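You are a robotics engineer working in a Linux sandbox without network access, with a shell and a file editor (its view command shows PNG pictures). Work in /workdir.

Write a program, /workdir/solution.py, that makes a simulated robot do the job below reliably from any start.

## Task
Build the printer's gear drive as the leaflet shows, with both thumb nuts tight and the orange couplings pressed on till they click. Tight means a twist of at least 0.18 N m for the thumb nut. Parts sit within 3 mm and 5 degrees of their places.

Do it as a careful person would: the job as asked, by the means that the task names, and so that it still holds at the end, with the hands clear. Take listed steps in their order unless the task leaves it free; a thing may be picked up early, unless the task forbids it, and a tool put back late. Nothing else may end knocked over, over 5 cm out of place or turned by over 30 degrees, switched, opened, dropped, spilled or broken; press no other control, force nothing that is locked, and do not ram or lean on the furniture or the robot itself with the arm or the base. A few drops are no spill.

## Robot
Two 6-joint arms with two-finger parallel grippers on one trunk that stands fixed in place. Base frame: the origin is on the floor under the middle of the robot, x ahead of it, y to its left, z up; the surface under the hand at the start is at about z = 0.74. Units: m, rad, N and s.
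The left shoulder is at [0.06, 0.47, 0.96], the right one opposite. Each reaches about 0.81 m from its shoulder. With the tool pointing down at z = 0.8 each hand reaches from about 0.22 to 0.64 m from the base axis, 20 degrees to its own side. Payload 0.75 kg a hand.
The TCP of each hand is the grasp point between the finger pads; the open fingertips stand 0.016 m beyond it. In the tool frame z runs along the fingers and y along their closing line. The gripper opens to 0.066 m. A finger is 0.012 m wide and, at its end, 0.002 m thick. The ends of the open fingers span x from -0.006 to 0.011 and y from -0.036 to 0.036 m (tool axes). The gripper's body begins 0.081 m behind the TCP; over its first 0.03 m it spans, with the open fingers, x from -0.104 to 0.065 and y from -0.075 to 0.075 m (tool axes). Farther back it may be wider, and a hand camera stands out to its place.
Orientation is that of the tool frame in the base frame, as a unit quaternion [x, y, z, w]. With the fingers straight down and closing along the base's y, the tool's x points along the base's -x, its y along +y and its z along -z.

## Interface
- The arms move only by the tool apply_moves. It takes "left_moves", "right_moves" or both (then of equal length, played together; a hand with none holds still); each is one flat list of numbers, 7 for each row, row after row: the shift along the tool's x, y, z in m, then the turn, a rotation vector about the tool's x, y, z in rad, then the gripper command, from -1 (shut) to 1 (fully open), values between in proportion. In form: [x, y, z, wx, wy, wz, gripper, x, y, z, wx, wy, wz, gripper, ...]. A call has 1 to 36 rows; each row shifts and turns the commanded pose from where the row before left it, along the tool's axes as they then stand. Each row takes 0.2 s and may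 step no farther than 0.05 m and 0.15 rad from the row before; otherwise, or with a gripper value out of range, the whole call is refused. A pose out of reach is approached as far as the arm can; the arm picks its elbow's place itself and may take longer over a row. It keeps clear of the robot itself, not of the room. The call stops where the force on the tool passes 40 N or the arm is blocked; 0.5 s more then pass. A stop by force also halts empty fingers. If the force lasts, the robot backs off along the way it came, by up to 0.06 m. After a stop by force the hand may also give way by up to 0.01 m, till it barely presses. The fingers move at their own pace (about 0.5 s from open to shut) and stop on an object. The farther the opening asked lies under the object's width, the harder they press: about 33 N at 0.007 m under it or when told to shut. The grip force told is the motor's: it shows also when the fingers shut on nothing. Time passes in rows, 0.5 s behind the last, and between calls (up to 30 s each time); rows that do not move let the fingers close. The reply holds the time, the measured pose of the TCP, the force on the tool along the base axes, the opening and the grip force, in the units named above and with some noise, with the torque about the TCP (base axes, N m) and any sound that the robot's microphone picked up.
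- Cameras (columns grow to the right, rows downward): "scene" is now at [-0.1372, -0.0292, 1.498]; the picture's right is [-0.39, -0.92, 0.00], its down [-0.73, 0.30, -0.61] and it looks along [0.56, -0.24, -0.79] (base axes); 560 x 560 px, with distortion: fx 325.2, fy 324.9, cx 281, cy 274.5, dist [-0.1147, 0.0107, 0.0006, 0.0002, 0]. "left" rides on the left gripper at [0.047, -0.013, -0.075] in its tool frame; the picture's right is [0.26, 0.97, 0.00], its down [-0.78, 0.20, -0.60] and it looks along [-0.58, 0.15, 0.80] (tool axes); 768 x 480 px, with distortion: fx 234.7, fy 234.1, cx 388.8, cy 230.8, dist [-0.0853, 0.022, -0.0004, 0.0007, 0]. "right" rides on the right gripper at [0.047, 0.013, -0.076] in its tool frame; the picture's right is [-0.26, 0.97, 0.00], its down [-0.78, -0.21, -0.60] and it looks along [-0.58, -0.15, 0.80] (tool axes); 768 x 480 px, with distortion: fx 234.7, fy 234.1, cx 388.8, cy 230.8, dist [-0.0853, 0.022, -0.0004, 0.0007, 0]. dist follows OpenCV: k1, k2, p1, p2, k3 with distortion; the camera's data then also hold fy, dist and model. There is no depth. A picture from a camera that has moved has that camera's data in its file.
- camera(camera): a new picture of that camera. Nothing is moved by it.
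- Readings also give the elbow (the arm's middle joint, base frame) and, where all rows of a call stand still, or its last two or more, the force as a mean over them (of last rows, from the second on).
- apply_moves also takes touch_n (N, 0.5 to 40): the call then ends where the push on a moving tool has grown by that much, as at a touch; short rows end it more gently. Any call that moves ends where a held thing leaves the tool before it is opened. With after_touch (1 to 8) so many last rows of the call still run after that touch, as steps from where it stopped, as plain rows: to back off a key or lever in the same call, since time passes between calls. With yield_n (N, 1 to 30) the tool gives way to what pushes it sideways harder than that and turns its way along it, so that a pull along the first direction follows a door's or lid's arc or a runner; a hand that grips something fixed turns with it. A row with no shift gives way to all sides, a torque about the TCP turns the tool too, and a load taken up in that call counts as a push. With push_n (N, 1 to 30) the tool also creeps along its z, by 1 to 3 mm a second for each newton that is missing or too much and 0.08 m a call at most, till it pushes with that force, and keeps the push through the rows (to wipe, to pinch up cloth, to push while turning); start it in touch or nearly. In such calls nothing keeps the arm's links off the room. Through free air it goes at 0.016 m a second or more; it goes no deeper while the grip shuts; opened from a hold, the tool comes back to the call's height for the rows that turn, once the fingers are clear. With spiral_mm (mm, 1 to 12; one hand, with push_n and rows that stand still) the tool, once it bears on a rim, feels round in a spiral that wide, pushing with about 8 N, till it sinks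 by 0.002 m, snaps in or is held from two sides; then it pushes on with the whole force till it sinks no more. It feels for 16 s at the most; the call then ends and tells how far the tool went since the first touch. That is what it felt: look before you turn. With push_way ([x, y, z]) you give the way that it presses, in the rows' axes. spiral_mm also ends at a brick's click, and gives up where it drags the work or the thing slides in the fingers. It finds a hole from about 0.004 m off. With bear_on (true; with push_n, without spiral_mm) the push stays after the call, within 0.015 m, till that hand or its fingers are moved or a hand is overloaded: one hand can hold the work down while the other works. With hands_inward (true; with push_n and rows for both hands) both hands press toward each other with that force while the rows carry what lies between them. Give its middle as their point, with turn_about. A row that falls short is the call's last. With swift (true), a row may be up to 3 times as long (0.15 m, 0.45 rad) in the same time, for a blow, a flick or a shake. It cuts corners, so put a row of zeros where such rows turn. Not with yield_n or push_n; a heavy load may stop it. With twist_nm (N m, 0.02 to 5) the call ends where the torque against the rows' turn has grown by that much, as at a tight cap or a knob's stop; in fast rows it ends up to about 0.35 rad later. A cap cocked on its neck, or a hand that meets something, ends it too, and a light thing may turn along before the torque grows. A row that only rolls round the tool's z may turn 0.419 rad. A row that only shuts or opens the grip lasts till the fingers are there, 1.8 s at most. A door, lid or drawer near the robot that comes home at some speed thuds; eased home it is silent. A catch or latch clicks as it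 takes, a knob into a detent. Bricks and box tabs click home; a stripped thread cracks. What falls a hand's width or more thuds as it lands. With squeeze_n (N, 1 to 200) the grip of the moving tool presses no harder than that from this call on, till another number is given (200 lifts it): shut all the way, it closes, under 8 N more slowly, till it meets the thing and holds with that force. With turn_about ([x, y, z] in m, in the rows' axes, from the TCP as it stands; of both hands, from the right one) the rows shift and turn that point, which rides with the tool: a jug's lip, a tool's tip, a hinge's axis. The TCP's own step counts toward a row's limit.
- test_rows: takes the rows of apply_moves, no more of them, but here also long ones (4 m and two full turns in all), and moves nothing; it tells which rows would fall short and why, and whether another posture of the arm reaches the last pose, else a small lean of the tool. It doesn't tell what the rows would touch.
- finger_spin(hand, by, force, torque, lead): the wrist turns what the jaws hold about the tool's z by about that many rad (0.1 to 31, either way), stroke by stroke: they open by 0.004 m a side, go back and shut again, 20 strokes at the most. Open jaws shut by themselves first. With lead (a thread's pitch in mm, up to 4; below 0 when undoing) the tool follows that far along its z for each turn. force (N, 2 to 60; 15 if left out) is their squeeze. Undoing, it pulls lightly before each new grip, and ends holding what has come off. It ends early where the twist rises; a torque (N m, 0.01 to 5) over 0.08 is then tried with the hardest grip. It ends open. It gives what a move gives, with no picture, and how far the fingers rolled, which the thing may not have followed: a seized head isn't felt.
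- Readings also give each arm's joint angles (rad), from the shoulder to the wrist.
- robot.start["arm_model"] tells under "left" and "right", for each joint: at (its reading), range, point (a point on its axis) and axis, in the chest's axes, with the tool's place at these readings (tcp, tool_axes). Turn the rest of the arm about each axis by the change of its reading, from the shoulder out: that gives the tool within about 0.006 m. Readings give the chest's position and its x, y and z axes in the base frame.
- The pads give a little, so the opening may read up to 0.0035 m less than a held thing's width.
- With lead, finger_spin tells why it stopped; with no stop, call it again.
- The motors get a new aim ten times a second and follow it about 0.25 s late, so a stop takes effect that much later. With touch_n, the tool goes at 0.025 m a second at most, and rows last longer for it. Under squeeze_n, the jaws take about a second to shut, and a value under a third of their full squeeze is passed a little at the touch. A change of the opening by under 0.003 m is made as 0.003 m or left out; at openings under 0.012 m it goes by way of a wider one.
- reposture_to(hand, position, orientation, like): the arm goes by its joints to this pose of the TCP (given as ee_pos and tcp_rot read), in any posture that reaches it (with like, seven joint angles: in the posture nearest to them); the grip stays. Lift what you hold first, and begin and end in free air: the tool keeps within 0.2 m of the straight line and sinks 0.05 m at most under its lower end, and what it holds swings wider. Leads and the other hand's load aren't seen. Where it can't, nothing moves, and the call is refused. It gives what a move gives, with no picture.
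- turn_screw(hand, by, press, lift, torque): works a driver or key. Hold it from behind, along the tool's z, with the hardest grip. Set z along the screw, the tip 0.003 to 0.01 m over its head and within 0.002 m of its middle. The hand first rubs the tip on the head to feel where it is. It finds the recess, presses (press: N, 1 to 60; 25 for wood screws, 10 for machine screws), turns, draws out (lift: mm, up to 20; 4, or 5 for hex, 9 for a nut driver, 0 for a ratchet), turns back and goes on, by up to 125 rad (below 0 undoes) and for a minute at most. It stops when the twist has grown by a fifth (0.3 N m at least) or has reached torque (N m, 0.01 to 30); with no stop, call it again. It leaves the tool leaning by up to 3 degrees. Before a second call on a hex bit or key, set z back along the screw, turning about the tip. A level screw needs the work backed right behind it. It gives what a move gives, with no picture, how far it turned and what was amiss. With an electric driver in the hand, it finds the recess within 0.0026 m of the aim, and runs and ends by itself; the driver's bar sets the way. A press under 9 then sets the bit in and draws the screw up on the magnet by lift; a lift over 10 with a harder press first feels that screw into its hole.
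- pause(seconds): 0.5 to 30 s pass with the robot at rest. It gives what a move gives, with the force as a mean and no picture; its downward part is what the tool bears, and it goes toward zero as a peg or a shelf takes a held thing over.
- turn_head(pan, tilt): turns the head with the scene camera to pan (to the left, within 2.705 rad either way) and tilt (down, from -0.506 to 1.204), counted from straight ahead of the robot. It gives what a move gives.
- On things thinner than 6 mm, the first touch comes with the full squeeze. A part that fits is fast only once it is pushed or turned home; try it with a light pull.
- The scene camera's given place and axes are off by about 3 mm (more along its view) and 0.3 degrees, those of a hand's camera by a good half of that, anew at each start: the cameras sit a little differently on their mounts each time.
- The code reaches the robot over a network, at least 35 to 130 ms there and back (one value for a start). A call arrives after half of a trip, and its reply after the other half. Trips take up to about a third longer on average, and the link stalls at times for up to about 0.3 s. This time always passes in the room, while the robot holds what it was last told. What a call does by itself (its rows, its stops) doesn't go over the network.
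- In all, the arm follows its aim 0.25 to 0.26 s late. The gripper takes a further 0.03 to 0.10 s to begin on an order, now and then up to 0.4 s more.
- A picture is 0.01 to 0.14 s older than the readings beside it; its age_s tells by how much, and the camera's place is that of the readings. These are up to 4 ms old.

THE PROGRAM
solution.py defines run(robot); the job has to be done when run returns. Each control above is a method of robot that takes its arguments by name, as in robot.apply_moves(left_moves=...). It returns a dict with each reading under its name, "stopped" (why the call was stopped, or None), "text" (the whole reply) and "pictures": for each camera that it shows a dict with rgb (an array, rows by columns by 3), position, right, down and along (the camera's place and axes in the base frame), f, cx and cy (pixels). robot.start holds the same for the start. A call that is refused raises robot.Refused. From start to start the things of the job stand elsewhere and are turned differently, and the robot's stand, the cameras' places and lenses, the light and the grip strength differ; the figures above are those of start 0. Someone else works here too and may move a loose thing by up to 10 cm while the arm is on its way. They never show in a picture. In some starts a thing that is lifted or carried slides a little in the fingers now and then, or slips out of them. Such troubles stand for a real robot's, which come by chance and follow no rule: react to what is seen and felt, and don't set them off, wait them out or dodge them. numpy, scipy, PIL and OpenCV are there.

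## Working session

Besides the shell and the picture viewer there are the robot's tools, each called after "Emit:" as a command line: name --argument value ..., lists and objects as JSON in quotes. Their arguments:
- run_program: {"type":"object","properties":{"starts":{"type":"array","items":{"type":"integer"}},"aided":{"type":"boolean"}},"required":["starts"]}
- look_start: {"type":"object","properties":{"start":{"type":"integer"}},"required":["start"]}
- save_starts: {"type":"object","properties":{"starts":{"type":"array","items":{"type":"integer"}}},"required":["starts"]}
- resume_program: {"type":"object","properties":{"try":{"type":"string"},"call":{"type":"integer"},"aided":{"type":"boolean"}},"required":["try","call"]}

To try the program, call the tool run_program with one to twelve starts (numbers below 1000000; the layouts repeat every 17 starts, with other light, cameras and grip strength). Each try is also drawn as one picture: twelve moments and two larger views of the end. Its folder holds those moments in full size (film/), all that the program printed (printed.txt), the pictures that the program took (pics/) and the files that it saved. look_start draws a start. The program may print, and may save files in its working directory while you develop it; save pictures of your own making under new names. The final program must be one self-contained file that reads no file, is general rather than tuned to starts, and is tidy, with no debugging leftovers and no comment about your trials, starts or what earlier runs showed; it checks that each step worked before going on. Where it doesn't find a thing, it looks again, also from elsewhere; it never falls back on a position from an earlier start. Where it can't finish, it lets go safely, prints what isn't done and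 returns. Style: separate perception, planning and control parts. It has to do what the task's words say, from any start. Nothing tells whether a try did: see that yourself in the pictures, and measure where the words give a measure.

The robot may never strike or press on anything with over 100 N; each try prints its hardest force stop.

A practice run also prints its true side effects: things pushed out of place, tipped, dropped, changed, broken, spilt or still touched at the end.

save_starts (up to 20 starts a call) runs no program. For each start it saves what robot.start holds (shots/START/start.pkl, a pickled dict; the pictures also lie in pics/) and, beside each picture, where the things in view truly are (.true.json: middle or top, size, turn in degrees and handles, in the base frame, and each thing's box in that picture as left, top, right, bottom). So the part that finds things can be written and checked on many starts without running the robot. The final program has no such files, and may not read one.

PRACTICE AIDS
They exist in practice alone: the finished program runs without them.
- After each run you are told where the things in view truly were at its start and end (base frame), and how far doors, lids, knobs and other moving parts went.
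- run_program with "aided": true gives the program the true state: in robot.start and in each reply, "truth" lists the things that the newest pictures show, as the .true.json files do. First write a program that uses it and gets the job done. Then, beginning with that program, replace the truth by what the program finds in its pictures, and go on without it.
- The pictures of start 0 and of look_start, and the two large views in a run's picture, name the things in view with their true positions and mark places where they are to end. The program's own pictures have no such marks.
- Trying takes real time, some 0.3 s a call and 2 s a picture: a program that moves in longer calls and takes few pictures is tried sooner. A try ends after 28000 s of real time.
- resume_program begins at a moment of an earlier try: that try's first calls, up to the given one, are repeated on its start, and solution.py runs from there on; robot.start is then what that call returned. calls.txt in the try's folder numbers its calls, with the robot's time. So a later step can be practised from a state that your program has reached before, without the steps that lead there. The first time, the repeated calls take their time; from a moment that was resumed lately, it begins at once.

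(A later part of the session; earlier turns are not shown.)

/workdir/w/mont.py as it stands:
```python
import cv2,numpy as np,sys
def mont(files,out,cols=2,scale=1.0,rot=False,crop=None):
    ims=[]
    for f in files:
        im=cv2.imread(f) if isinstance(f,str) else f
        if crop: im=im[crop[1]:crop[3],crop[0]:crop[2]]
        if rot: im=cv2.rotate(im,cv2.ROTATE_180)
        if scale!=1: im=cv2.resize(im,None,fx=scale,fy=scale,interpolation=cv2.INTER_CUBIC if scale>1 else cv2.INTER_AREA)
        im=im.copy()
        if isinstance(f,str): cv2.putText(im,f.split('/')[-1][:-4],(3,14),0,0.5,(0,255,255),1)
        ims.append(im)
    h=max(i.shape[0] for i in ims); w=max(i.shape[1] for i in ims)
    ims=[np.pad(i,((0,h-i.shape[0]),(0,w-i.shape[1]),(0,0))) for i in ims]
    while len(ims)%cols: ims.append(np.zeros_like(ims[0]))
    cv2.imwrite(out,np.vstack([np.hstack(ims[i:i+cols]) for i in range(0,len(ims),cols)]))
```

View /workdir/w/a.png

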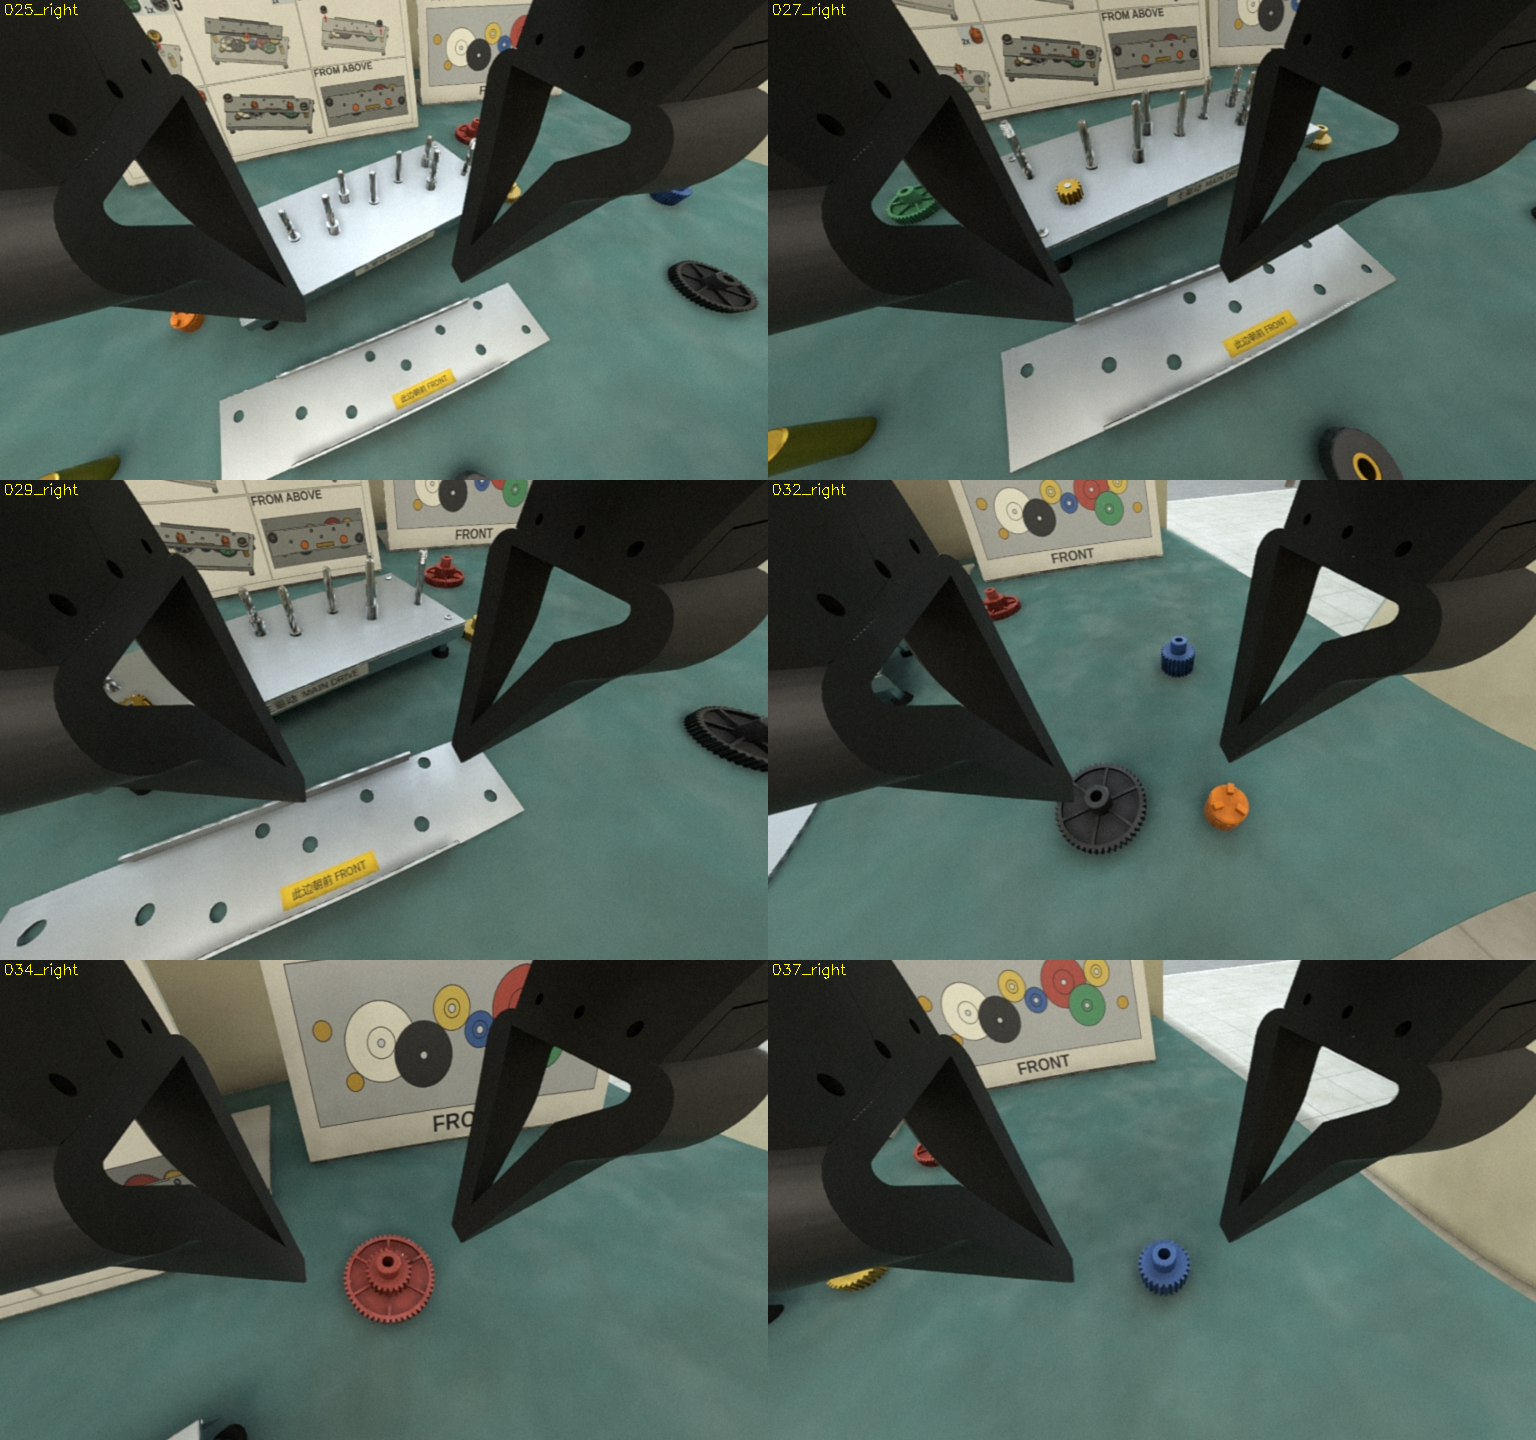

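View /workdir/w/b.png

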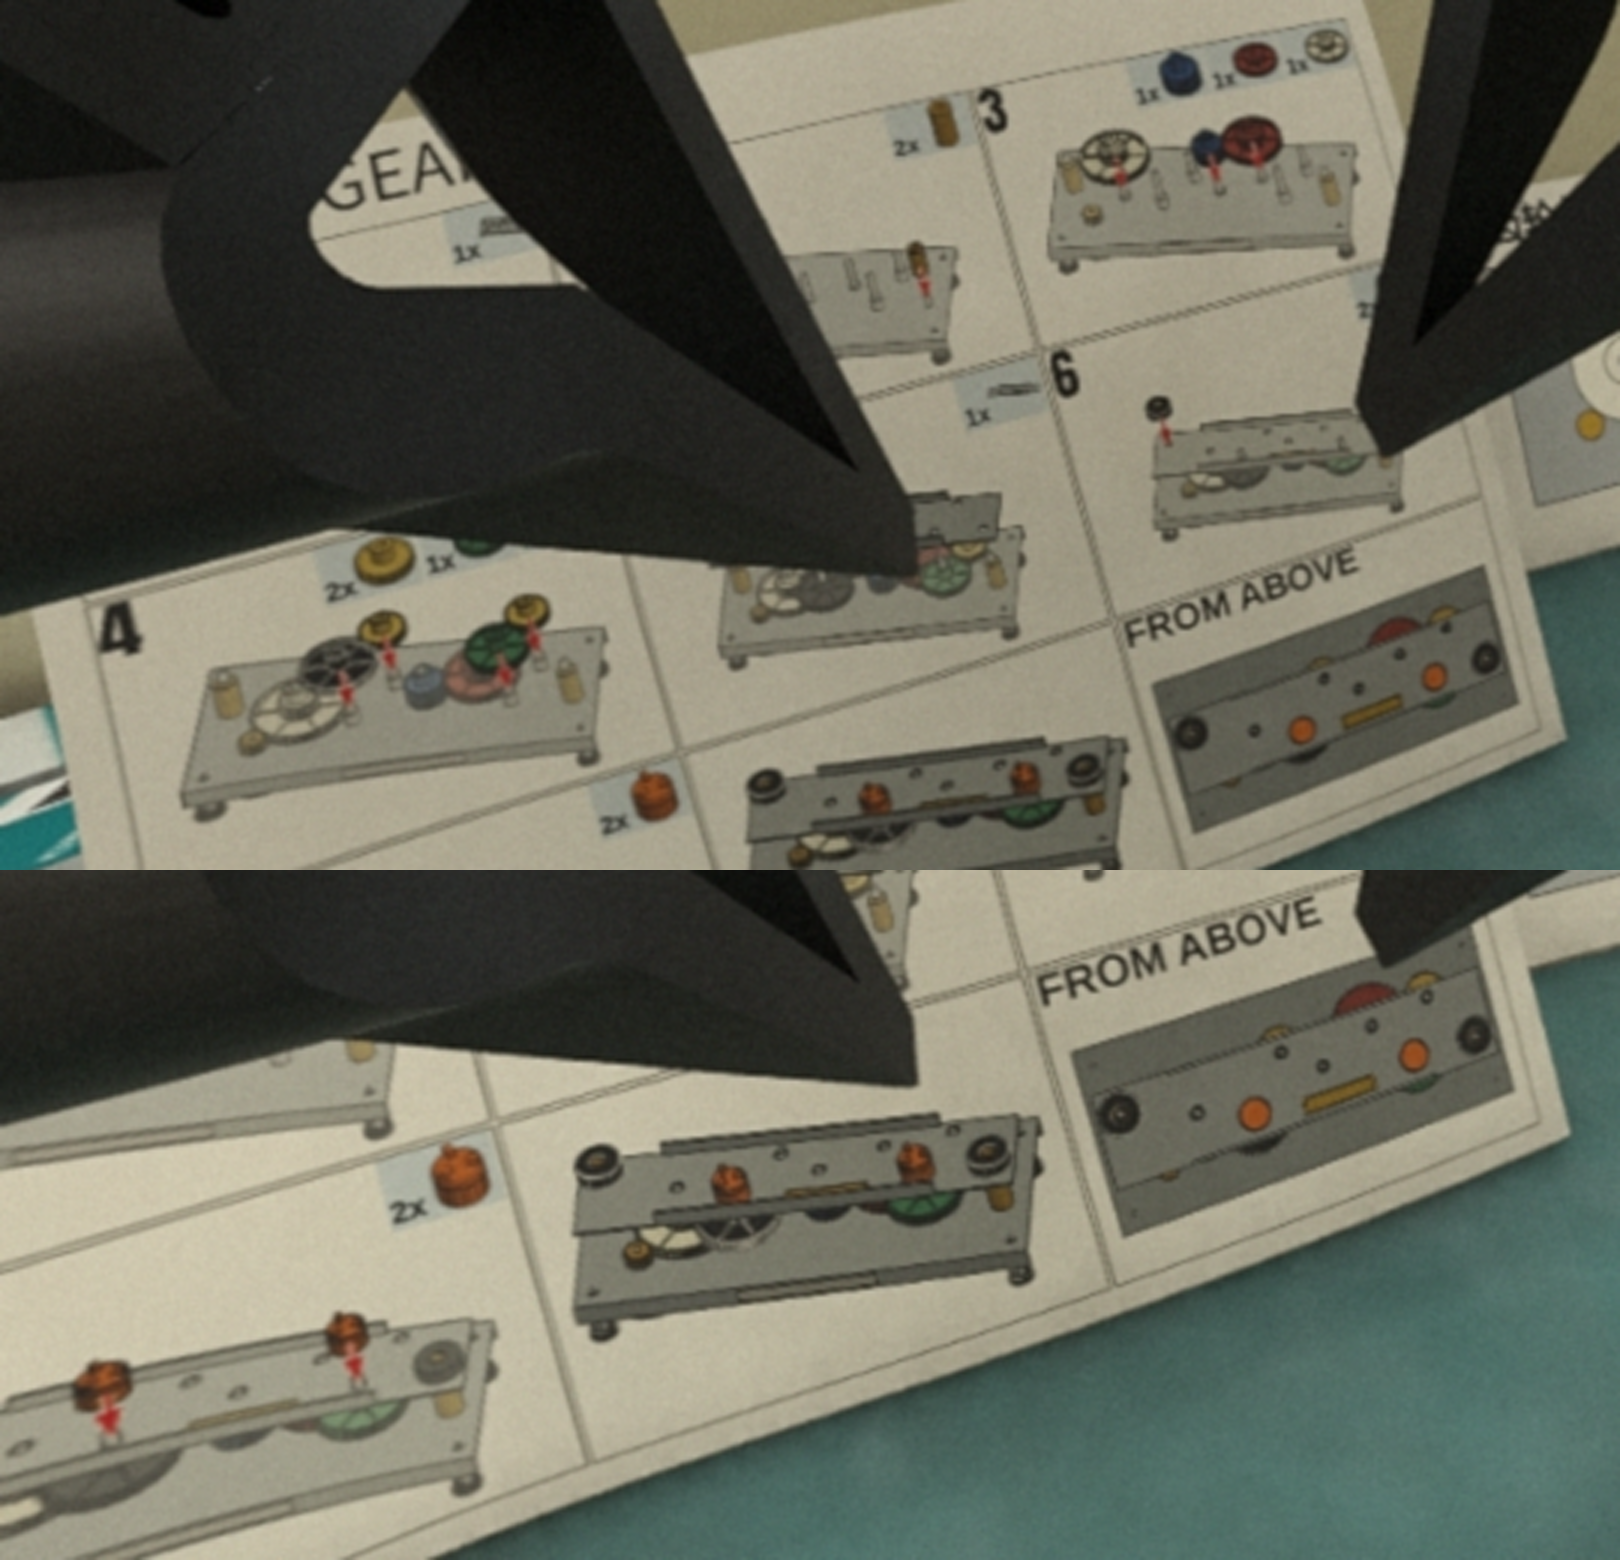

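```bash
cd /workdir; cat > w/base.py <<'E'
import cv2,numpy as np,json
from scipy.spatial.transform import Rotation as Rot
from scipy.optimize import least_squares
from scipy.ndimage import map_coordinates
class Pic:
    def __init__(s,path):
        s.bgr=cv2.imread(path+'.png'); s.rgb=s.bgr[...,::-1].copy(); j=json.load(open(path+'.json')); s.j=j
        s.K=np.array([[j['f'],0,j['cx']],[0,j['fy'],j['cy']],[0,0,1]]); s.dist=np.array(j['dist'],float)
        R=np.array([j['right'],j['down'],j['along']]).T
        u,_,vt=np.linalg.svd(R); s.T=np.eye(4); s.T[:3,:3]=u@vt; s.T[:3,3]=j['position']
    def proj(s,Pc):
        x=Pc[...,0]/Pc[...,2]; y=Pc[...,1]/Pc[...,2]; k1,k2,p1,p2,k3=s.dist
        r2=x*x+y*y; d=1+k1*r2+k2*r2*r2
        xd=x*d+2*p1*x*y+p2*(r2+2*x*x); yd=y*d+p1*(r2+2*y*y)+2*p2*x*y
        return np.stack([s.K[0,0]*xd+s.K[0,2],s.K[1,1]*yd+s.K[1,2]],-1)
    def ray(s,uv):
        uv=np.asarray(uv,float).reshape(-1,1,2)
        n=cv2.undistortPointsIter(uv,s.K,s.dist,None,None,(3,50,1e-10)).reshape(-1,2)
        return np.c_[n,np.ones(len(n))]
def tf(T,P): return np.asarray(P)@T[:3,:3].T+T[:3,3]
def se3(x):
    T=np.eye(4); T[:3,:3]=Rot.from_rotvec(x[3:6]).as_matrix(); T[:3,3]=x[:3]; return T
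def pose(x,y,z,yaw): return se3([x,y,z,0,0,np.radians(yaw)])
inv=np.linalg.inv
def pnp(pic,P,uv,T0):
    f=lambda x:(pic.proj(tf(T0@se3(x),P))-uv).ravel()
    r=least_squares(f,np.zeros(6),x_scale=0.01); return T0@se3(r.x), np.sqrt(np.mean(r.fun**2))
def rectify(pic,Tco,x0,x1,y0,y1,z=0,res=0.0002):
    X,Y=np.meshgrid(np.arange(x0,x1,res),np.arange(y1,y0,-res))
    uv=pic.proj(tf(Tco,np.stack([X,Y,X*0+z],-1))).astype(np.float32)
    return cv2.remap(pic.bgr,uv[...,0],uv[...,1],cv2.INTER_CUBIC)
E
python3 - <<'E'
import sys; sys.path.insert(0,'/workdir/w')
from base import *
d='/workdir/runs/002_start0/pics/'
un=lambda l: np.array([[767-a,479-b] for a,b in l],float)
# cover corners in 027
p=Pic(d+'027_right')
W=pose(0.325,-0.264,0.742,-87)
P=np.array([[-.126,.028,0],[-.126,-.028,0],[.126,-.028,0],[.126,.028,0]])
uv=un([(1002-768,353),(1011-768,471),(1395-768,280),(1338-768,226)])
T,e=pnp(p,P,uv,inv(p.T)@W); print(e); 
Tw=W@inv(T); print((Tw[:3,3]-p.T[:3,3])*1000, np.degrees(Rot.from_matrix(Tw[:3,:3]@p.T[:3,:3].T).as_rotvec()))
a=rectify(p,T,-.14,.14,-.04,.04)
p=Pic(d+'016_right')
W=pose(0.464,-0.285,0.762,-78)
P=np.array([[-.13,.055,0],[.13,-.055,0],[.13,.055,0]])
uv=un([(205,401),(570,348),(478,249)])
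T,e=pnp(p,P,uv,inv(p.T)@W); print(e)
Tw=W@inv(T); print((Tw[:3,3]-p.T[:3,3])*1000, np.degrees(Rot.from_matrix(Tw[:3,:3]@p.T[:3,:3].T).as_rotvec()))
b=rectify(p,T,-.14,.14,-.065,.065)
cv2.imwrite('/workdir/w/a.png',np.vstack([a,b]))
E
```

```text
1.6250142686634113
[6.96145292 0.04257935 2.62041826] [ 1.53457494  2.51609149 -3.93066901]
2.3505114552218905e-12
[  7.30307891   4.24615494 -10.60133414] [ 1.85036673  2.0816998  -3.60777799]
```

View /workdir/w/a.png

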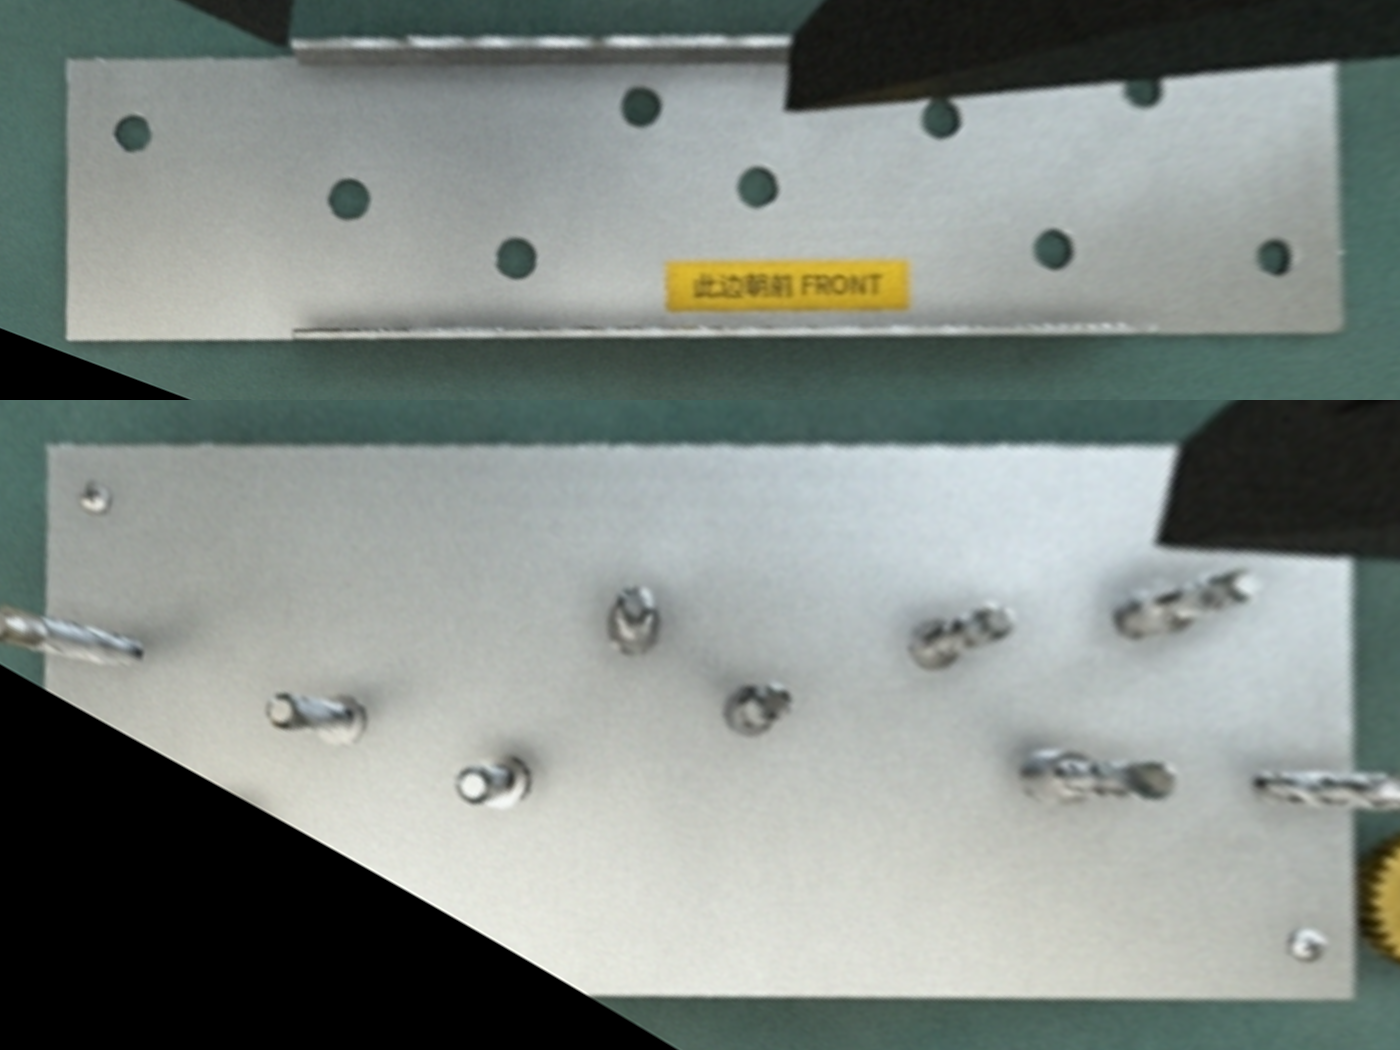

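```bash
cd /workdir; cat > w/exlib.py <<'E'
import numpy as np, time, pickle, os
from scipy.spatial.transform import Rotation as Rot
DOWN = np.diag([-1., 1., -1.])
def Rz(a): return Rot.from_rotvec([0,0,np.radians(a)]).as_matrix()
def Ry(a): return Rot.from_rotvec([0,np.radians(a),0]).as_matrix()
def Rx(a): return Rot.from_rotvec([np.radians(a),0,0]).as_matrix()
LOG=[]
class Arm:
    def __init__(s, robot, side):
        s.r, s.side = robot, side
        s.last = robot.start
        s.p = np.array(s.last[side+'_ee_pos']); s.R = Rot.from_quat(s.last[side+'_tcp_rot']).as_matrix(); s.g = 1.0
    def meas(s):
        return np.array(s.last[s.side+'_ee_pos']), Rot.from_quat(s.last[s.side+'_tcp_rot']).as_matrix()
    def go(s, p, R, g=None, step=0.03, tail=0, **kw):
        p=np.array(p,float)
        if g is not None: s.g=g
        rv = Rot.from_matrix(s.R.T@R).as_rotvec()
        n = max(1,int(np.ceil(max(np.linalg.norm(p-s.p)/step, np.linalg.norm(rv)/0.12))))
        rows=[]; Rc=s.R
        for i in range(n):
            rows += list(Rc.T@(p-s.p)/n)+list(rv/n)+[s.g]
            Rc = Rc@Rot.from_rotvec(rv/n).as_matrix()
        rows += ([0]*6+[s.g])*tail
        s.last = s.r.apply_moves(**{s.side+'_moves':[float(x) for x in rows]}, **kw)
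        s.p, s.R = p, R
        mp,mR=s.meas()
        print('go',np.round(p,4),'err',np.round((mp-p)*1000,1),np.round(np.degrees(Rot.from_matrix(mR@R.T).as_rotvec()),2),s.last['stopped'],'F',s.last[s.side+'_wrist_force'],'w',s.last[s.side+'_width'])
        return s.last
    def shot(s,tag=''):
        r=s.r.camera(camera=s.side)
        LOG.append(dict(tag=tag,side=s.side,pic=r['pictures'][s.side],read={k:v for k,v in s.last.items() if k not in('pictures',)},cmd=(s.p.copy(),s.R.copy()),truth=r.get('truth')))
        return r
def save(robot): pickle.dump((robot.start,LOG),open('log.pkl','wb'))
E
cat w/exlib.py > solution.py; cat >> solution.py <<'E'
def run(robot):
    a = Arm(robot,'right')
    tr={t['name']:t for t in robot.start['truth']}
    c=np.array(tr['drive plate']['centre']); yaw=tr['drive plate']['yaw']; Rp=Rz(yaw)
    base=yaw+90 if yaw<0 else yaw-90
    rng=np.random.default_rng(0)
    sh=np.array([0.06,-0.47,0.96])
    for yw in [0,-45,-90,-120,-45,0,45,90,135,170,90,0]:
        for k in range(4):
            for tries in range(200):
                R=Rz(base+yw+rng.uniform(-10,10))@Ry(rng.uniform(-15,25))@Rx(rng.uniform(-15,15))@DOWN
                look=R@np.array([-0.2,-0.1,0.97]); h=rng.uniform(0.87,0.96)
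                tgt=c+Rp@np.array([rng.uniform(-.06,.06),rng.uniform(-.02,.02),0]); tgt[2]=0.762
                cam=tgt-look*((h+0.076-0.762)/-look[2]); p=cam-R@np.array([0.047,0.013,-0.076])
                if np.linalg.norm(p-R[:,2]*0.2-sh)<0.57 and p[0]<0.6 and p[2]>0.86: break
            a.go(p,R); a.shot('cal')
    a.go([0.35,-0.3,0.95],DOWN)
    for g in [1,0.6,0.2,-0.2,-0.6,-1]:
        a.go(a.p,a.R,g=g,tail=2); a.shot('fing')
    save(robot)
E
```

```text
(no output)
```

Emit:
run_program --starts '[0,11]' --aided true

```text
start 0: the program ran to its end; ended at 91 s after 109 calls; force stops 0; side effects: none; picture: runs/003_start0/film.png
truly, at the start (base frame, m): drive plate middle [0.464, -0.285, 0.778], turned -78.0 degrees; white double gear middle [0.297, 0.155, 0.753], turned -144.0 degrees; black drum gear middle [0.294, -0.563, 0.749], turned 156.0 degrees; yellow idler gear middle [0.449, 0.099, 0.749], turned 86.0 degrees; tall blue gear middle [0.392, -0.651, 0.753], turned 91.0 degrees; red double gear middle [0.586, -0.491, 0.753], turned 102.0 degrees; green fuser gear middle [0.501, -0.06, 0.749], turned -156.0 degrees; yellow idler gear middle [0.462, -0.459, 0.749], turned 85.0 degrees; gear cover middle [0.325, -0.264, 0.745], turned -87.0 degrees; brass spacer middle [0.49, 0.091, 0.755], turned 125.0 degrees; brass spacer middle [0.329, -0.068, 0.755], turned 129.0 degrees; thumb nut middle [0.339, 0.086, 0.747], turned -6.0 degrees; drive coupling middle [0.416, -0.111, 0.749], turned 46.0 degrees; thumb nut middle [0.244, -0.285, 0.747], turned 0.0 degrees; drive coupling middle [0.268, -0.625, 0.749], turned -152.0 degrees; leaflet middle [0.735, -0.213, 0.873], turned -91.0 degrees
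truly, at the end (base frame, m): drive plate middle [0.464, -0.285, 0.778], turned -78.0 degrees; white double gear middle [0.297, 0.155, 0.753], turned -144.0 degrees; black drum gear middle [0.294, -0.563, 0.749], turned 156.0 degrees; yellow idler gear middle [0.449, 0.099, 0.749], turned 86.0 degrees; tall blue gear middle [0.392, -0.651, 0.753], turned 91.0 degrees; red double gear middle [0.586, -0.491, 0.753], turned 102.0 degrees; green fuser gear middle [0.501, -0.06, 0.749], turned -156.0 degrees; yellow idler gear middle [0.462, -0.459, 0.749], turned 85.0 degrees; gear cover middle [0.325, -0.264, 0.745], turned -87.0 degrees; brass spacer middle [0.49, 0.091, 0.755], turned 125.0 degrees; brass spacer middle [0.329, -0.068, 0.755], turned 129.0 degrees; thumb nut middle [0.339, 0.086, 0.747], turned -6.0 degrees; drive coupling middle [0.416, -0.111, 0.749], turned 46.0 degrees; thumb nut middle [0.244, -0.285, 0.747], turned 0.0 degrees; drive coupling middle [0.268, -0.625, 0.749], turned -152.0 degrees; leaflet middle [0.735, -0.213, 0.873], turned -91.0 degrees
9  0.86  0.1 ] None F [10.2, 7.0, 0.0] w 0.0659
go [ 0.4808 -0.3218  0.9349] err [-3.7 -0.5  0.2] [ 0.43  0.12 -0.35] None F [-13.0, -4.7, -2.8] w 0.0659
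go [ 0.4982 -0.3006  0.9376] err [-2.3  0.3  0.4] [ 0.14  0.09 -0.25] None F [-16.8, -4.7, -2.6] w 0.0659
go [ 0.4835 -0.2808  0.9124] err [-1.2 -0.7 -8. ] [-0.03  1.63 -0.29] None F [16.7, 7.5, -1.8] w 0.0659
go [ 0.4406 -0.2991  0.9398] err [-0.7 -0.3 -3.9] [ 0.21  0.92 -0.02] None F [11.6, 5.8, -0.1] w 0.0659
go [ 0.4377 -0.2724  0.8999] err [-4.   0.1  1.6] [0.65 0.43 0.  ] None F [-9.0, -8.4, -0.6] w 0.0659
go [ 0.3995 -0.3359  0.9378] err [-0.   5.  -2.9] [-0.76  0.69 -1.66] None F [10.3, 4.1, 0.3] w 0.0659
go [ 0.4186 -0.3517  0.898 ] err [-2.8  0.1  0.7] [ 0.17  0.43 -1.83] None F [-9.3, -4.3, -1.5] w 0.0659
go [ 0.418  -0.3143  0.8877] err [-1.4  0.6 -0.2] [-0.16  0.41 -1.66] None F [-8.0, -5.4, -1.1] w 0.0659
go [ 0.4313 -0.2824  0.8785] err [-0.9  0.   0.3] [-0.68 -0.04 -1.19] None F [-11.0, -5.1, 0.2] w 0.0659
go [ 0.4319 -0.2832  0.9257] err [ 0.4 -0.2 -7.6] [-0.99  1.23 -1.54] None F [-2.4, -2.2, -5.2] w 0.0659
go [ 0.485  -0.2437  0.9289] err [ 1.5 -0.3 -0.4] [-0.74 -0.18 -1.74] None F [-16.0, -9.0, -2.0] w 0.0659
go [ 0.4504 -0.3059  0.8881] err [ 1.3  1.1 -6.1] [-1.11  1.14 -1.49] None F [12.6, 3.6, -2.5] w 0.0659
go [ 0.4251 -0.2952  0.9519] err [ 1.6  3.4 -6.2] [-0.43  0.75 -1.68] None F [6.7, 4.2, -3.0] w 0.0659
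go [ 0.4773 -0.2311  0.9333] err [ 1.6  0.3 -1.2] [-0.72  0.05 -1.02] None F [-15.0, -10.5, -2.6] w 0.0659
go [ 0.4999 -0.2638  0.8902] err [ 2.  -2.9  1.1] [-0.89  0.22 -1.85] None F [-18.0, -6.0, -2.0] w 0.0659
go [ 0.4725 -0.3083  0.8789] err [ 1.1 -0.5 -7.1] [-0.37  1.66 -2.13] None F [14.1, 5.3, -2.6] w 0.0659
go [ 0.5073 -0.3251  0.9019] err [-1.1 -1.3  0.5] [-0.49  0.2  -1.44] None F [-16.7, -4.9, -1.6] w 0.0659
go [ 0.35 -0.3   0.95] err [ 1.2  4.3 -0.4] [-0.34  0.57 -1.49] None F [9.2, 5.8, 0.6] w 0.0659
go [ 0.35 -0.3   0.95] err [ 0.7  4.1 -1.1] [-0.46  0.57 -1.49] None F [9.9, 6.2, 0.8] w 0.0659
go [ 0.35 -0.3   0.95] err [ 0.7  3.8 -1.1] [-0.57  0.46 -1.49] None F [8.0, 4.5, -1.4] w 0.0529
go [ 0.35 -0.3   0.95] err [ 0.7  3.3 -1.1] [-0.57  0.46 -1.49] None F [7.9, 3.8, -0.1] w 0.04
go [ 0.35 -0.3   0.95] err [ 0.7  3.1 -1. ] [-0.69  0.46 -1.6 ] None F [5.7, 3.4, -0.9] w 0.0259
go [ 0.35 -0.3   0.95] err [ 0.2  3.  -0.9] [-0.69  0.57 -1.6 ] None F [1.7, 1.2, -1.9] w 0.013
go [ 0.35 -0.3   0.95] err [ 0.3  2.8 -0.8] [-0.8   0.46 -1.72] None F [5.4, 1.6, -2.5] w 0.0

start 11: the program ran to its end; ended at 89 s after 109 calls; force stops 0; side effects: none; picture: runs/003_start11/film.png
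truly, at the start (base frame, m): drive plate middle [0.5, -0.18, 0.778], turned -90.0 degrees; white double gear middle [0.32, 0.101, 0.753], turned -41.0 degrees; black drum gear middle [0.405, -0.616, 0.749], turned 59.0 degrees; yellow idler gear middle [0.452, -0.01, 0.749], turned 164.0 degrees; tall blue gear middle [0.394, -0.356, 0.753], turned 81.0 degrees; red double gear middle [0.499, -0.43, 0.753], turned -44.0 degrees; green fuser gear middle [0.604, -0.23, 0.749], turned -50.0 degrees; yellow idler gear middle [0.518, -0.348, 0.749], turned 77.0 degrees; gear cover middle [0.325, -0.112, 0.745], turned -77.0 degrees; brass spacer middle [0.477, 0.097, 0.755], turned -179.0 degrees; brass spacer middle [0.603, -0.363, 0.755], turned 20.0 degrees; thumb nut middle [0.474, 0.045, 0.747], turned -96.0 degrees; drive coupling middle [0.632, -0.075, 0.749], turned -59.0 degrees; thumb nut middle [0.528, -0.511, 0.747], turned 126.0 degrees; drive coupling middle [0.299, -0.41, 0.749], turned 85.0 degrees; leaflet middle [0.787, -0.159, 0.873], turned -94.0 degrees
truly, at the end (base frame, m): drive plate middle [0.5, -0.18, 0.778], turned -90.0 degrees; white double gear middle [0.32, 0.101, 0.753], turned -41.0 degrees; black drum gear middle [0.405, -0.616, 0.749], turned 59.0 degrees; yellow idler gear middle [0.452, -0.01, 0.749], turned 164.0 degrees; tall blue gear middle [0.394, -0.356, 0.753], turned 81.0 degrees; red double gear middle [0.499, -0.43, 0.753], turned -44.0 degrees; green fuser gear middle [0.604, -0.23, 0.749], turned -50.0 degrees; yellow idler gear middle [0.518, -0.348, 0.749], turned 77.0 degrees; gear cover middle [0.325, -0.112, 0.745], turned -77.0 degrees; brass spacer middle [0.477, 0.097, 0.755], turned -179.0 degrees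; thumb nut middle [0.474, 0.045, 0.747], turned -96.0 degrees; drive coupling middle [0.632, -0.075, 0.749], turned -59.0 degrees; thumb nut middle [0.528, -0.511, 0.747], turned 126.0 degrees; drive coupling middle [0.299, -0.41, 0.749], turned 85.0 degrees
0.21] None F [19.3, 10.4, -0.9] w 0.0659
go [ 0.4642 -0.2179  0.9752] err [ 2.2  3.  -6.4] [-0.31  0.51  0.49] None F [13.1, 7.6, 1.5] w 0.0659
go [ 0.4594 -0.1551  0.938 ] err [ 0.3 -0.   1.9] [ 0.13 -0.09 -0.22] None F [-14.0, -13.6, -3.9] w 0.0659
go [ 0.4438 -0.1779  0.9205] err [ 1.5  2.  -6.4] [-1.36  0.3   0.52] None F [10.5, 12.3, -1.6] w 0.0659
go [ 0.4798 -0.1548  0.9097] err [0.2 0.3 1.6] [-0.17 -0.64  0.02] None F [-14.6, -12.1, -2.5] w 0.0659
go [ 0.4897 -0.2079  0.8782] err [ 0.4  1.  -9.8] [-0.49  1.03  0.19] None F [17.5, 12.4, -2.9] w 0.0659
go [ 0.437  -0.1541  0.9019] err [ 1.2 -0.5 -8.4] [-0.86  0.5  -0.37] None F [10.8, 12.2, -2.7] w 0.0659
go [ 0.4561 -0.1806  0.8913] err [-1.4 -0.7  1.2] [ 0.02 -0.08 -0.09] None F [-10.8, -9.7, -1.0] w 0.0659
go [ 0.4881 -0.2764  0.9519] err [ -0.2  -2.5 -10.1] [-0.98  0.75 -0.1 ] None F [-1.0, -0.3, -6.2] w 0.0659
go [ 0.4619 -0.1232  0.9163] err [-0.6  1.   0.8] [-0.12 -0.02  0.27] None F [-13.2, -13.6, -2.4] w 0.0659
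go [ 0.4636 -0.1446  0.8687] err [2.7 1.6 5.8] [ 0.09 -0.78 -0.08] None F [2.6, 1.5, 4.6] w 0.0659
go [ 0.5013 -0.1738  0.896 ] err [ 1.1 -1.   0.8] [-0.23 -0.54 -0.05] None F [-17.6, -12.5, -2.4] w 0.0659
go [ 0.4912 -0.1611  0.9222] err [  0.4   1.  -14.8] [-1.51  0.57 -0.21] None F [9.0, 7.0, -4.8] w 0.0659
go [ 0.4348 -0.1799  0.9421] err [ 1.8  2.3 -8.5] [-0.55  0.42  0.14] None F [12.9, 14.8, -0.3] w 0.0659
go [ 0.4366 -0.164   0.9532] err [ 2.1 -0.3 -7.8] [-0.9   0.22 -0.12] None F [12.9, 11.4, 0.3] w 0.0659
go [ 0.5011 -0.252   0.9357] err [-0.1 -1.2  1.8] [-0.21 -0.29 -0.33] None F [-15.7, -5.5, -3.2] w 0.0659
go [ 0.4913 -0.1234  0.9229] err [-0.6  0.9  1.2] [0.14 0.01 0.31] None F [-15.5, -13.2, -4.0] w 0.0659
go [ 0.4754 -0.1969  0.9254] err [ 2.5  0.6 -9.4] [-1.1   0.44 -0.51] None F [16.8, 11.3, -0.4] w 0.0659
go [ 0.35 -0.3   0.95] err [ 2.6  2.6 -2.7] [-0.46 -0.23  0.34] None F [9.0, 6.8, 0.1] w 0.0659
go [ 0.35 -0.3   0.95] err [ 1.7  2.1 -3.4] [-0.57 -0.11  0.34] None F [10.2, 6.7, 0.3] w 0.0659
go [ 0.35 -0.3   0.95] err [ 1.4  1.5 -3.2] [-0.34  0.11 -0.23] None F [9.4, 7.1, 0.4] w 0.053
go [ 0.35 -0.3   0.95] err [ 1.6  1.  -3.2] [-0.34  0.   -0.11] None F [8.1, 4.1, -1.4] w 0.0402
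go [ 0.35 -0.3   0.95] err [ 1.2  0.8 -3.2] [-0.34  0.11 -0.11] None F [6.3, 4.5, -2.3] w 0.0261
go [ 0.35 -0.3   0.95] err [ 1.3  0.4 -3.2] [-0.46  0.   -0.11] None F [8.3, 4.6, -1.1] w 0.0129
go [ 0.35 -0.3   0.95] err [ 0.8  1.  -3.1] [-0.34  0.23  0.  ] None F [6.8, 4.9, -1.1] w 0.0
```

```bash
cd /workdir; ls runs; ls -la --time-style=full-iso runs/*/printed.txt runs/*/solution.py; grep -v None runs/00[34]*/printed.txt | head
```

```text
002_start0
003_start0
003_start11
-rw-r--r-- 1 agent agent 12116 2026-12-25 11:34:40.070219419 +0000 runs/002_start0/printed.txt
-rw-r--r-- 1 agent agent  2675 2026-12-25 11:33:21.740110253 +0000 runs/002_start0/solution.py
-rw-r--r-- 1 agent agent  5674 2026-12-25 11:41:25.707342529 +0000 runs/003_start0/printed.txt
-rw-r--r-- 1 agent agent  2853 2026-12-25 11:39:11.481946378 +0000 runs/003_start0/solution.py
-rw-r--r-- 1 agent agent  5709 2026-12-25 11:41:18.510989606 +0000 runs/003_start11/printed.txt
-rw-r--r-- 1 agent agent  2853 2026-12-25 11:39:09.334485548 +0000 runs/003_start11/solution.py
```

```bash
cd /workdir; cat >> w/base.py <<'E'
import pickle
class DPic(Pic):
    def __init__(s,j):
        s.j=j; s.rgb=np.ascontiguousarray(j['rgb']); s.bgr=s.rgb[...,::-1].copy()
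        s.K=np.array([[j['f'],0,j['cx']],[0,j['fy'],j['cy']],[0,0,1]]); s.dist=np.array(j['dist'],float)
        R=np.array([j['right'],j['down'],j['along']]).T
        u,_,vt=np.linalg.svd(R); s.T=np.eye(4); s.T[:3,:3]=u@vt; s.T[:3,3]=j['position']
def rect_pts(hx,hy,z=0,step=0.002):
    P=[];N=[]
    for sg in(-1,1):
        for x in np.arange(-hx+.002,hx-.0019,step): P.append([x,sg*hy,z]);N.append([0,sg,0])
        for y in np.arange(-hy+.002,hy-.0019,step): P.append([sg*hx,y,z]);N.append([sg,0,0])
    return np.array(P,float),np.array(N,float)
def edges(pic,F,mask,T,P,N,rng,minc=8):
    Pc=tf(T,P); ok=(Pc[:,2]>0.02)&(np.hypot(Pc[:,0],Pc[:,1])<2.1*Pc[:,2])
    Tg=np.cross(N,[0,0,1])
    uv=pic.proj(Pc); t=pic.proj(tf(T,P+Tg*1e-4))-uv; o=pic.proj(tf(T,P+N*1e-4))-uv
    n=np.c_[t[:,1],-t[:,0]]; n/=np.linalg.norm(n,axis=1)[:,None]; n*=np.sign((n*o).sum(1))[:,None]
    s=np.arange(-rng-1,rng+1.01,0.5); Q=uv[:,None]+s[None,:,None]*n[:,None]
    pr=map_coordinates(F,[Q[...,1],Q[...,0]],order=1,cval=np.nan); mk=map_coordinates(mask.astype(float),[Q[...,1],Q[...,0]],order=1,cval=1)>0
    g=pr[:,:-4]-pr[:,4:]; g[mk[:,:-4]|mk[:,4:]]=0; g=np.nan_to_num(g); ss=s[2:-2]
    k=g.argmax(1); ok&=(k>0)&(k<len(ss)-1); k=np.clip(k,1,len(ss)-2); i=np.arange(len(k))
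    a,b,c=g[i,k-1],g[i,k],g[i,k+1]; ok&=(b>minc)&(a>0)&(c>0)
    d=ss[k]+0.5*0.5*(a-c)/np.minimum(a-2*b+c,-1e-6)
    return ok,uv+d[:,None]*n,n
def fit(pic,F,mask,T,P,N,sched=(30,15,8,4,2.5,2.5)):
    for rng in sched:
        ok,q,n=edges(pic,F,mask,T,P,N,rng)
        f=lambda x:((pic.proj(tf(T@se3(x),P[ok]))-q[ok])*n[ok]).sum(1)
        r=least_squares(f,np.zeros(6),x_scale=0.01,loss='cauchy',f_scale=max(0.3,rng/8)); T=T@se3(r.x)
    return T,ok,q,n,r.fun
E
cat > w/cal1.py <<'E'
import sys; sys.path.insert(0,'/workdir/w')
from base import *
from mont import mont
for run in ['003_start0','003_start11']:
    st,L=pickle.load(open(f'/workdir/runs/{run}/log.pkl','rb'))
    t=[t for t in st['truth'] if t['name']=='drive plate'][0]
    W=pose(t['centre'][0],t['centre'][1],0.760,t['yaw'])
    C=[l for l in L if l['tag']=='cal']
    mx=np.max([l['pic']['rgb'].max(2) for l in C],0); mask=cv2.dilate((cv2.medianBlur(mx,5)<100).astype(np.uint8),np.ones((7,7)))>0
    P,N=rect_pts(.13,.055); ims=[]; out=[]
    D=np.eye(4)
    for l in C:
        p=DPic(l['pic']); F=cv2.GaussianBlur(p.rgb[...,0].astype(np.float32),(0,0),0.7)
        T,ok,q,n,res=fit(p,F,mask,inv(p.T@D)@W,P,N)
        Tw=W@inv(T); E=inv(p.T)@Tw
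        if np.median(abs(res))<0.3: D=E
        out.append((T,ok,q,n,res))
        if len(out)%4==0: print(len(out),ok.sum(),round(np.median(abs(res)),2),np.round((Tw[:3,3]-p.T[:3,3])*1000,1), np.round(np.degrees(Rot.from_matrix(Tw[:3,:3]@p.T[:3,:3].T).as_rotvec()),2))
        im=p.bgr.copy()
        for u in q[ok]: cv2.circle(im,tuple(np.round(u).astype(int)),1,(0,0,255),-1)
        ims.append(im)
    pickle.dump(out,open(f'/workdir/w/{run}.fit','wb'))
    mont(ims[::4],f'/workdir/w/{run}.png',cols=3,scale=0.66,rot=True)
E
python3 w/cal1.py
```

```text
4 251 0.09 [  2.   -0.8 -14.7] [ 2.57  1.16 -3.32]
8 316 0.05 [  6.8  -1.4 -12.7] [ 2.3   1.84 -2.83]
12 276 0.06 [  7.5  -5.2 -12. ] [ 2.44  1.31 -3.51]
16 326 0.07 [  4.6  -7.6 -14.5] [ 2.87  1.32 -3.73]
20 267 0.06 [  4.6  -1.5 -13.6] [ 2.37  1.34 -3.16]
24 291 0.11 [  1.7   2.  -13.1] [ 2.66  0.98 -3.81]
28 271 0.06 [ -1.3   1.4 -13.1] [ 2.82  1.23 -3.21]
32 366 0.08 [ -3.3  -2.1 -16.7] [ 2.5   1.4  -3.03]
36 269 0.06 [ -4.   -6.6 -19.2] [ 2.19  1.45 -3.64]
40 229 0.08 [ -2.7  -8.8 -17.2] [ 2.43  1.32 -3.82]
44 318 0.07 [ -2.2  -1.8 -18.4] [ 2.71  1.98 -3.35]
48 298 0.12 [  3.2  -0.5 -13.3] [ 2.39  0.97 -2.85]
4 295 0.07 [ -2.1  -0.  -12.8] [ 4.25 -2.05 -1.49]
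8 224 0.06 [ 1.6 -1.8 -8.9] [ 3.72 -2.1  -2.13]
12 286 0.07 [-3.1 -1.  -9.3] [ 4.69  0.35 -0.15]
16 292 0.05 [-1.5 -7.9 -6.9] [ 4.09 -1.73 -1.92]
20 322 0.09 [-3.6  1.6 -9.1] [ 4.58  0.34 -0.06]
24 306 0.1 [ -4.1   2.7 -11.6] [ 4.82 -0.25 -0.44]
28 354 0.08 [ -3.6   2.6 -13.1] [ 4.68 -0.99 -0.8 ]
32 257 0.07 [ -3.5   1.8 -13.4] [ 4.41 -1.37 -1.23]
36 249 0.06 [ -7.5  -1.2 -18.1] [ 4.76 -0.25 -0.24]
40 257 0.05 [ -8.4  -3.3 -16.7] [5.08 0.28 0.33]
44 35 0.61 [  35.     4.1 -136.9] [ 13.1  -15.82  29.4 ]
48 0 nan [ 123.4 -117.7 -230.9] [-106.04   -0.69   77.81]
numpy/_core/fromnumeric.py:3860: RuntimeWarning: Mean of empty slice.
  return _methods._mean(a, axis=axis, dtype=dtype,
numpy/_core/_methods.py:144: RuntimeWarning: invalid value encountered in scalar divide
  ret = ret.dtype.type(ret / rcount)
```

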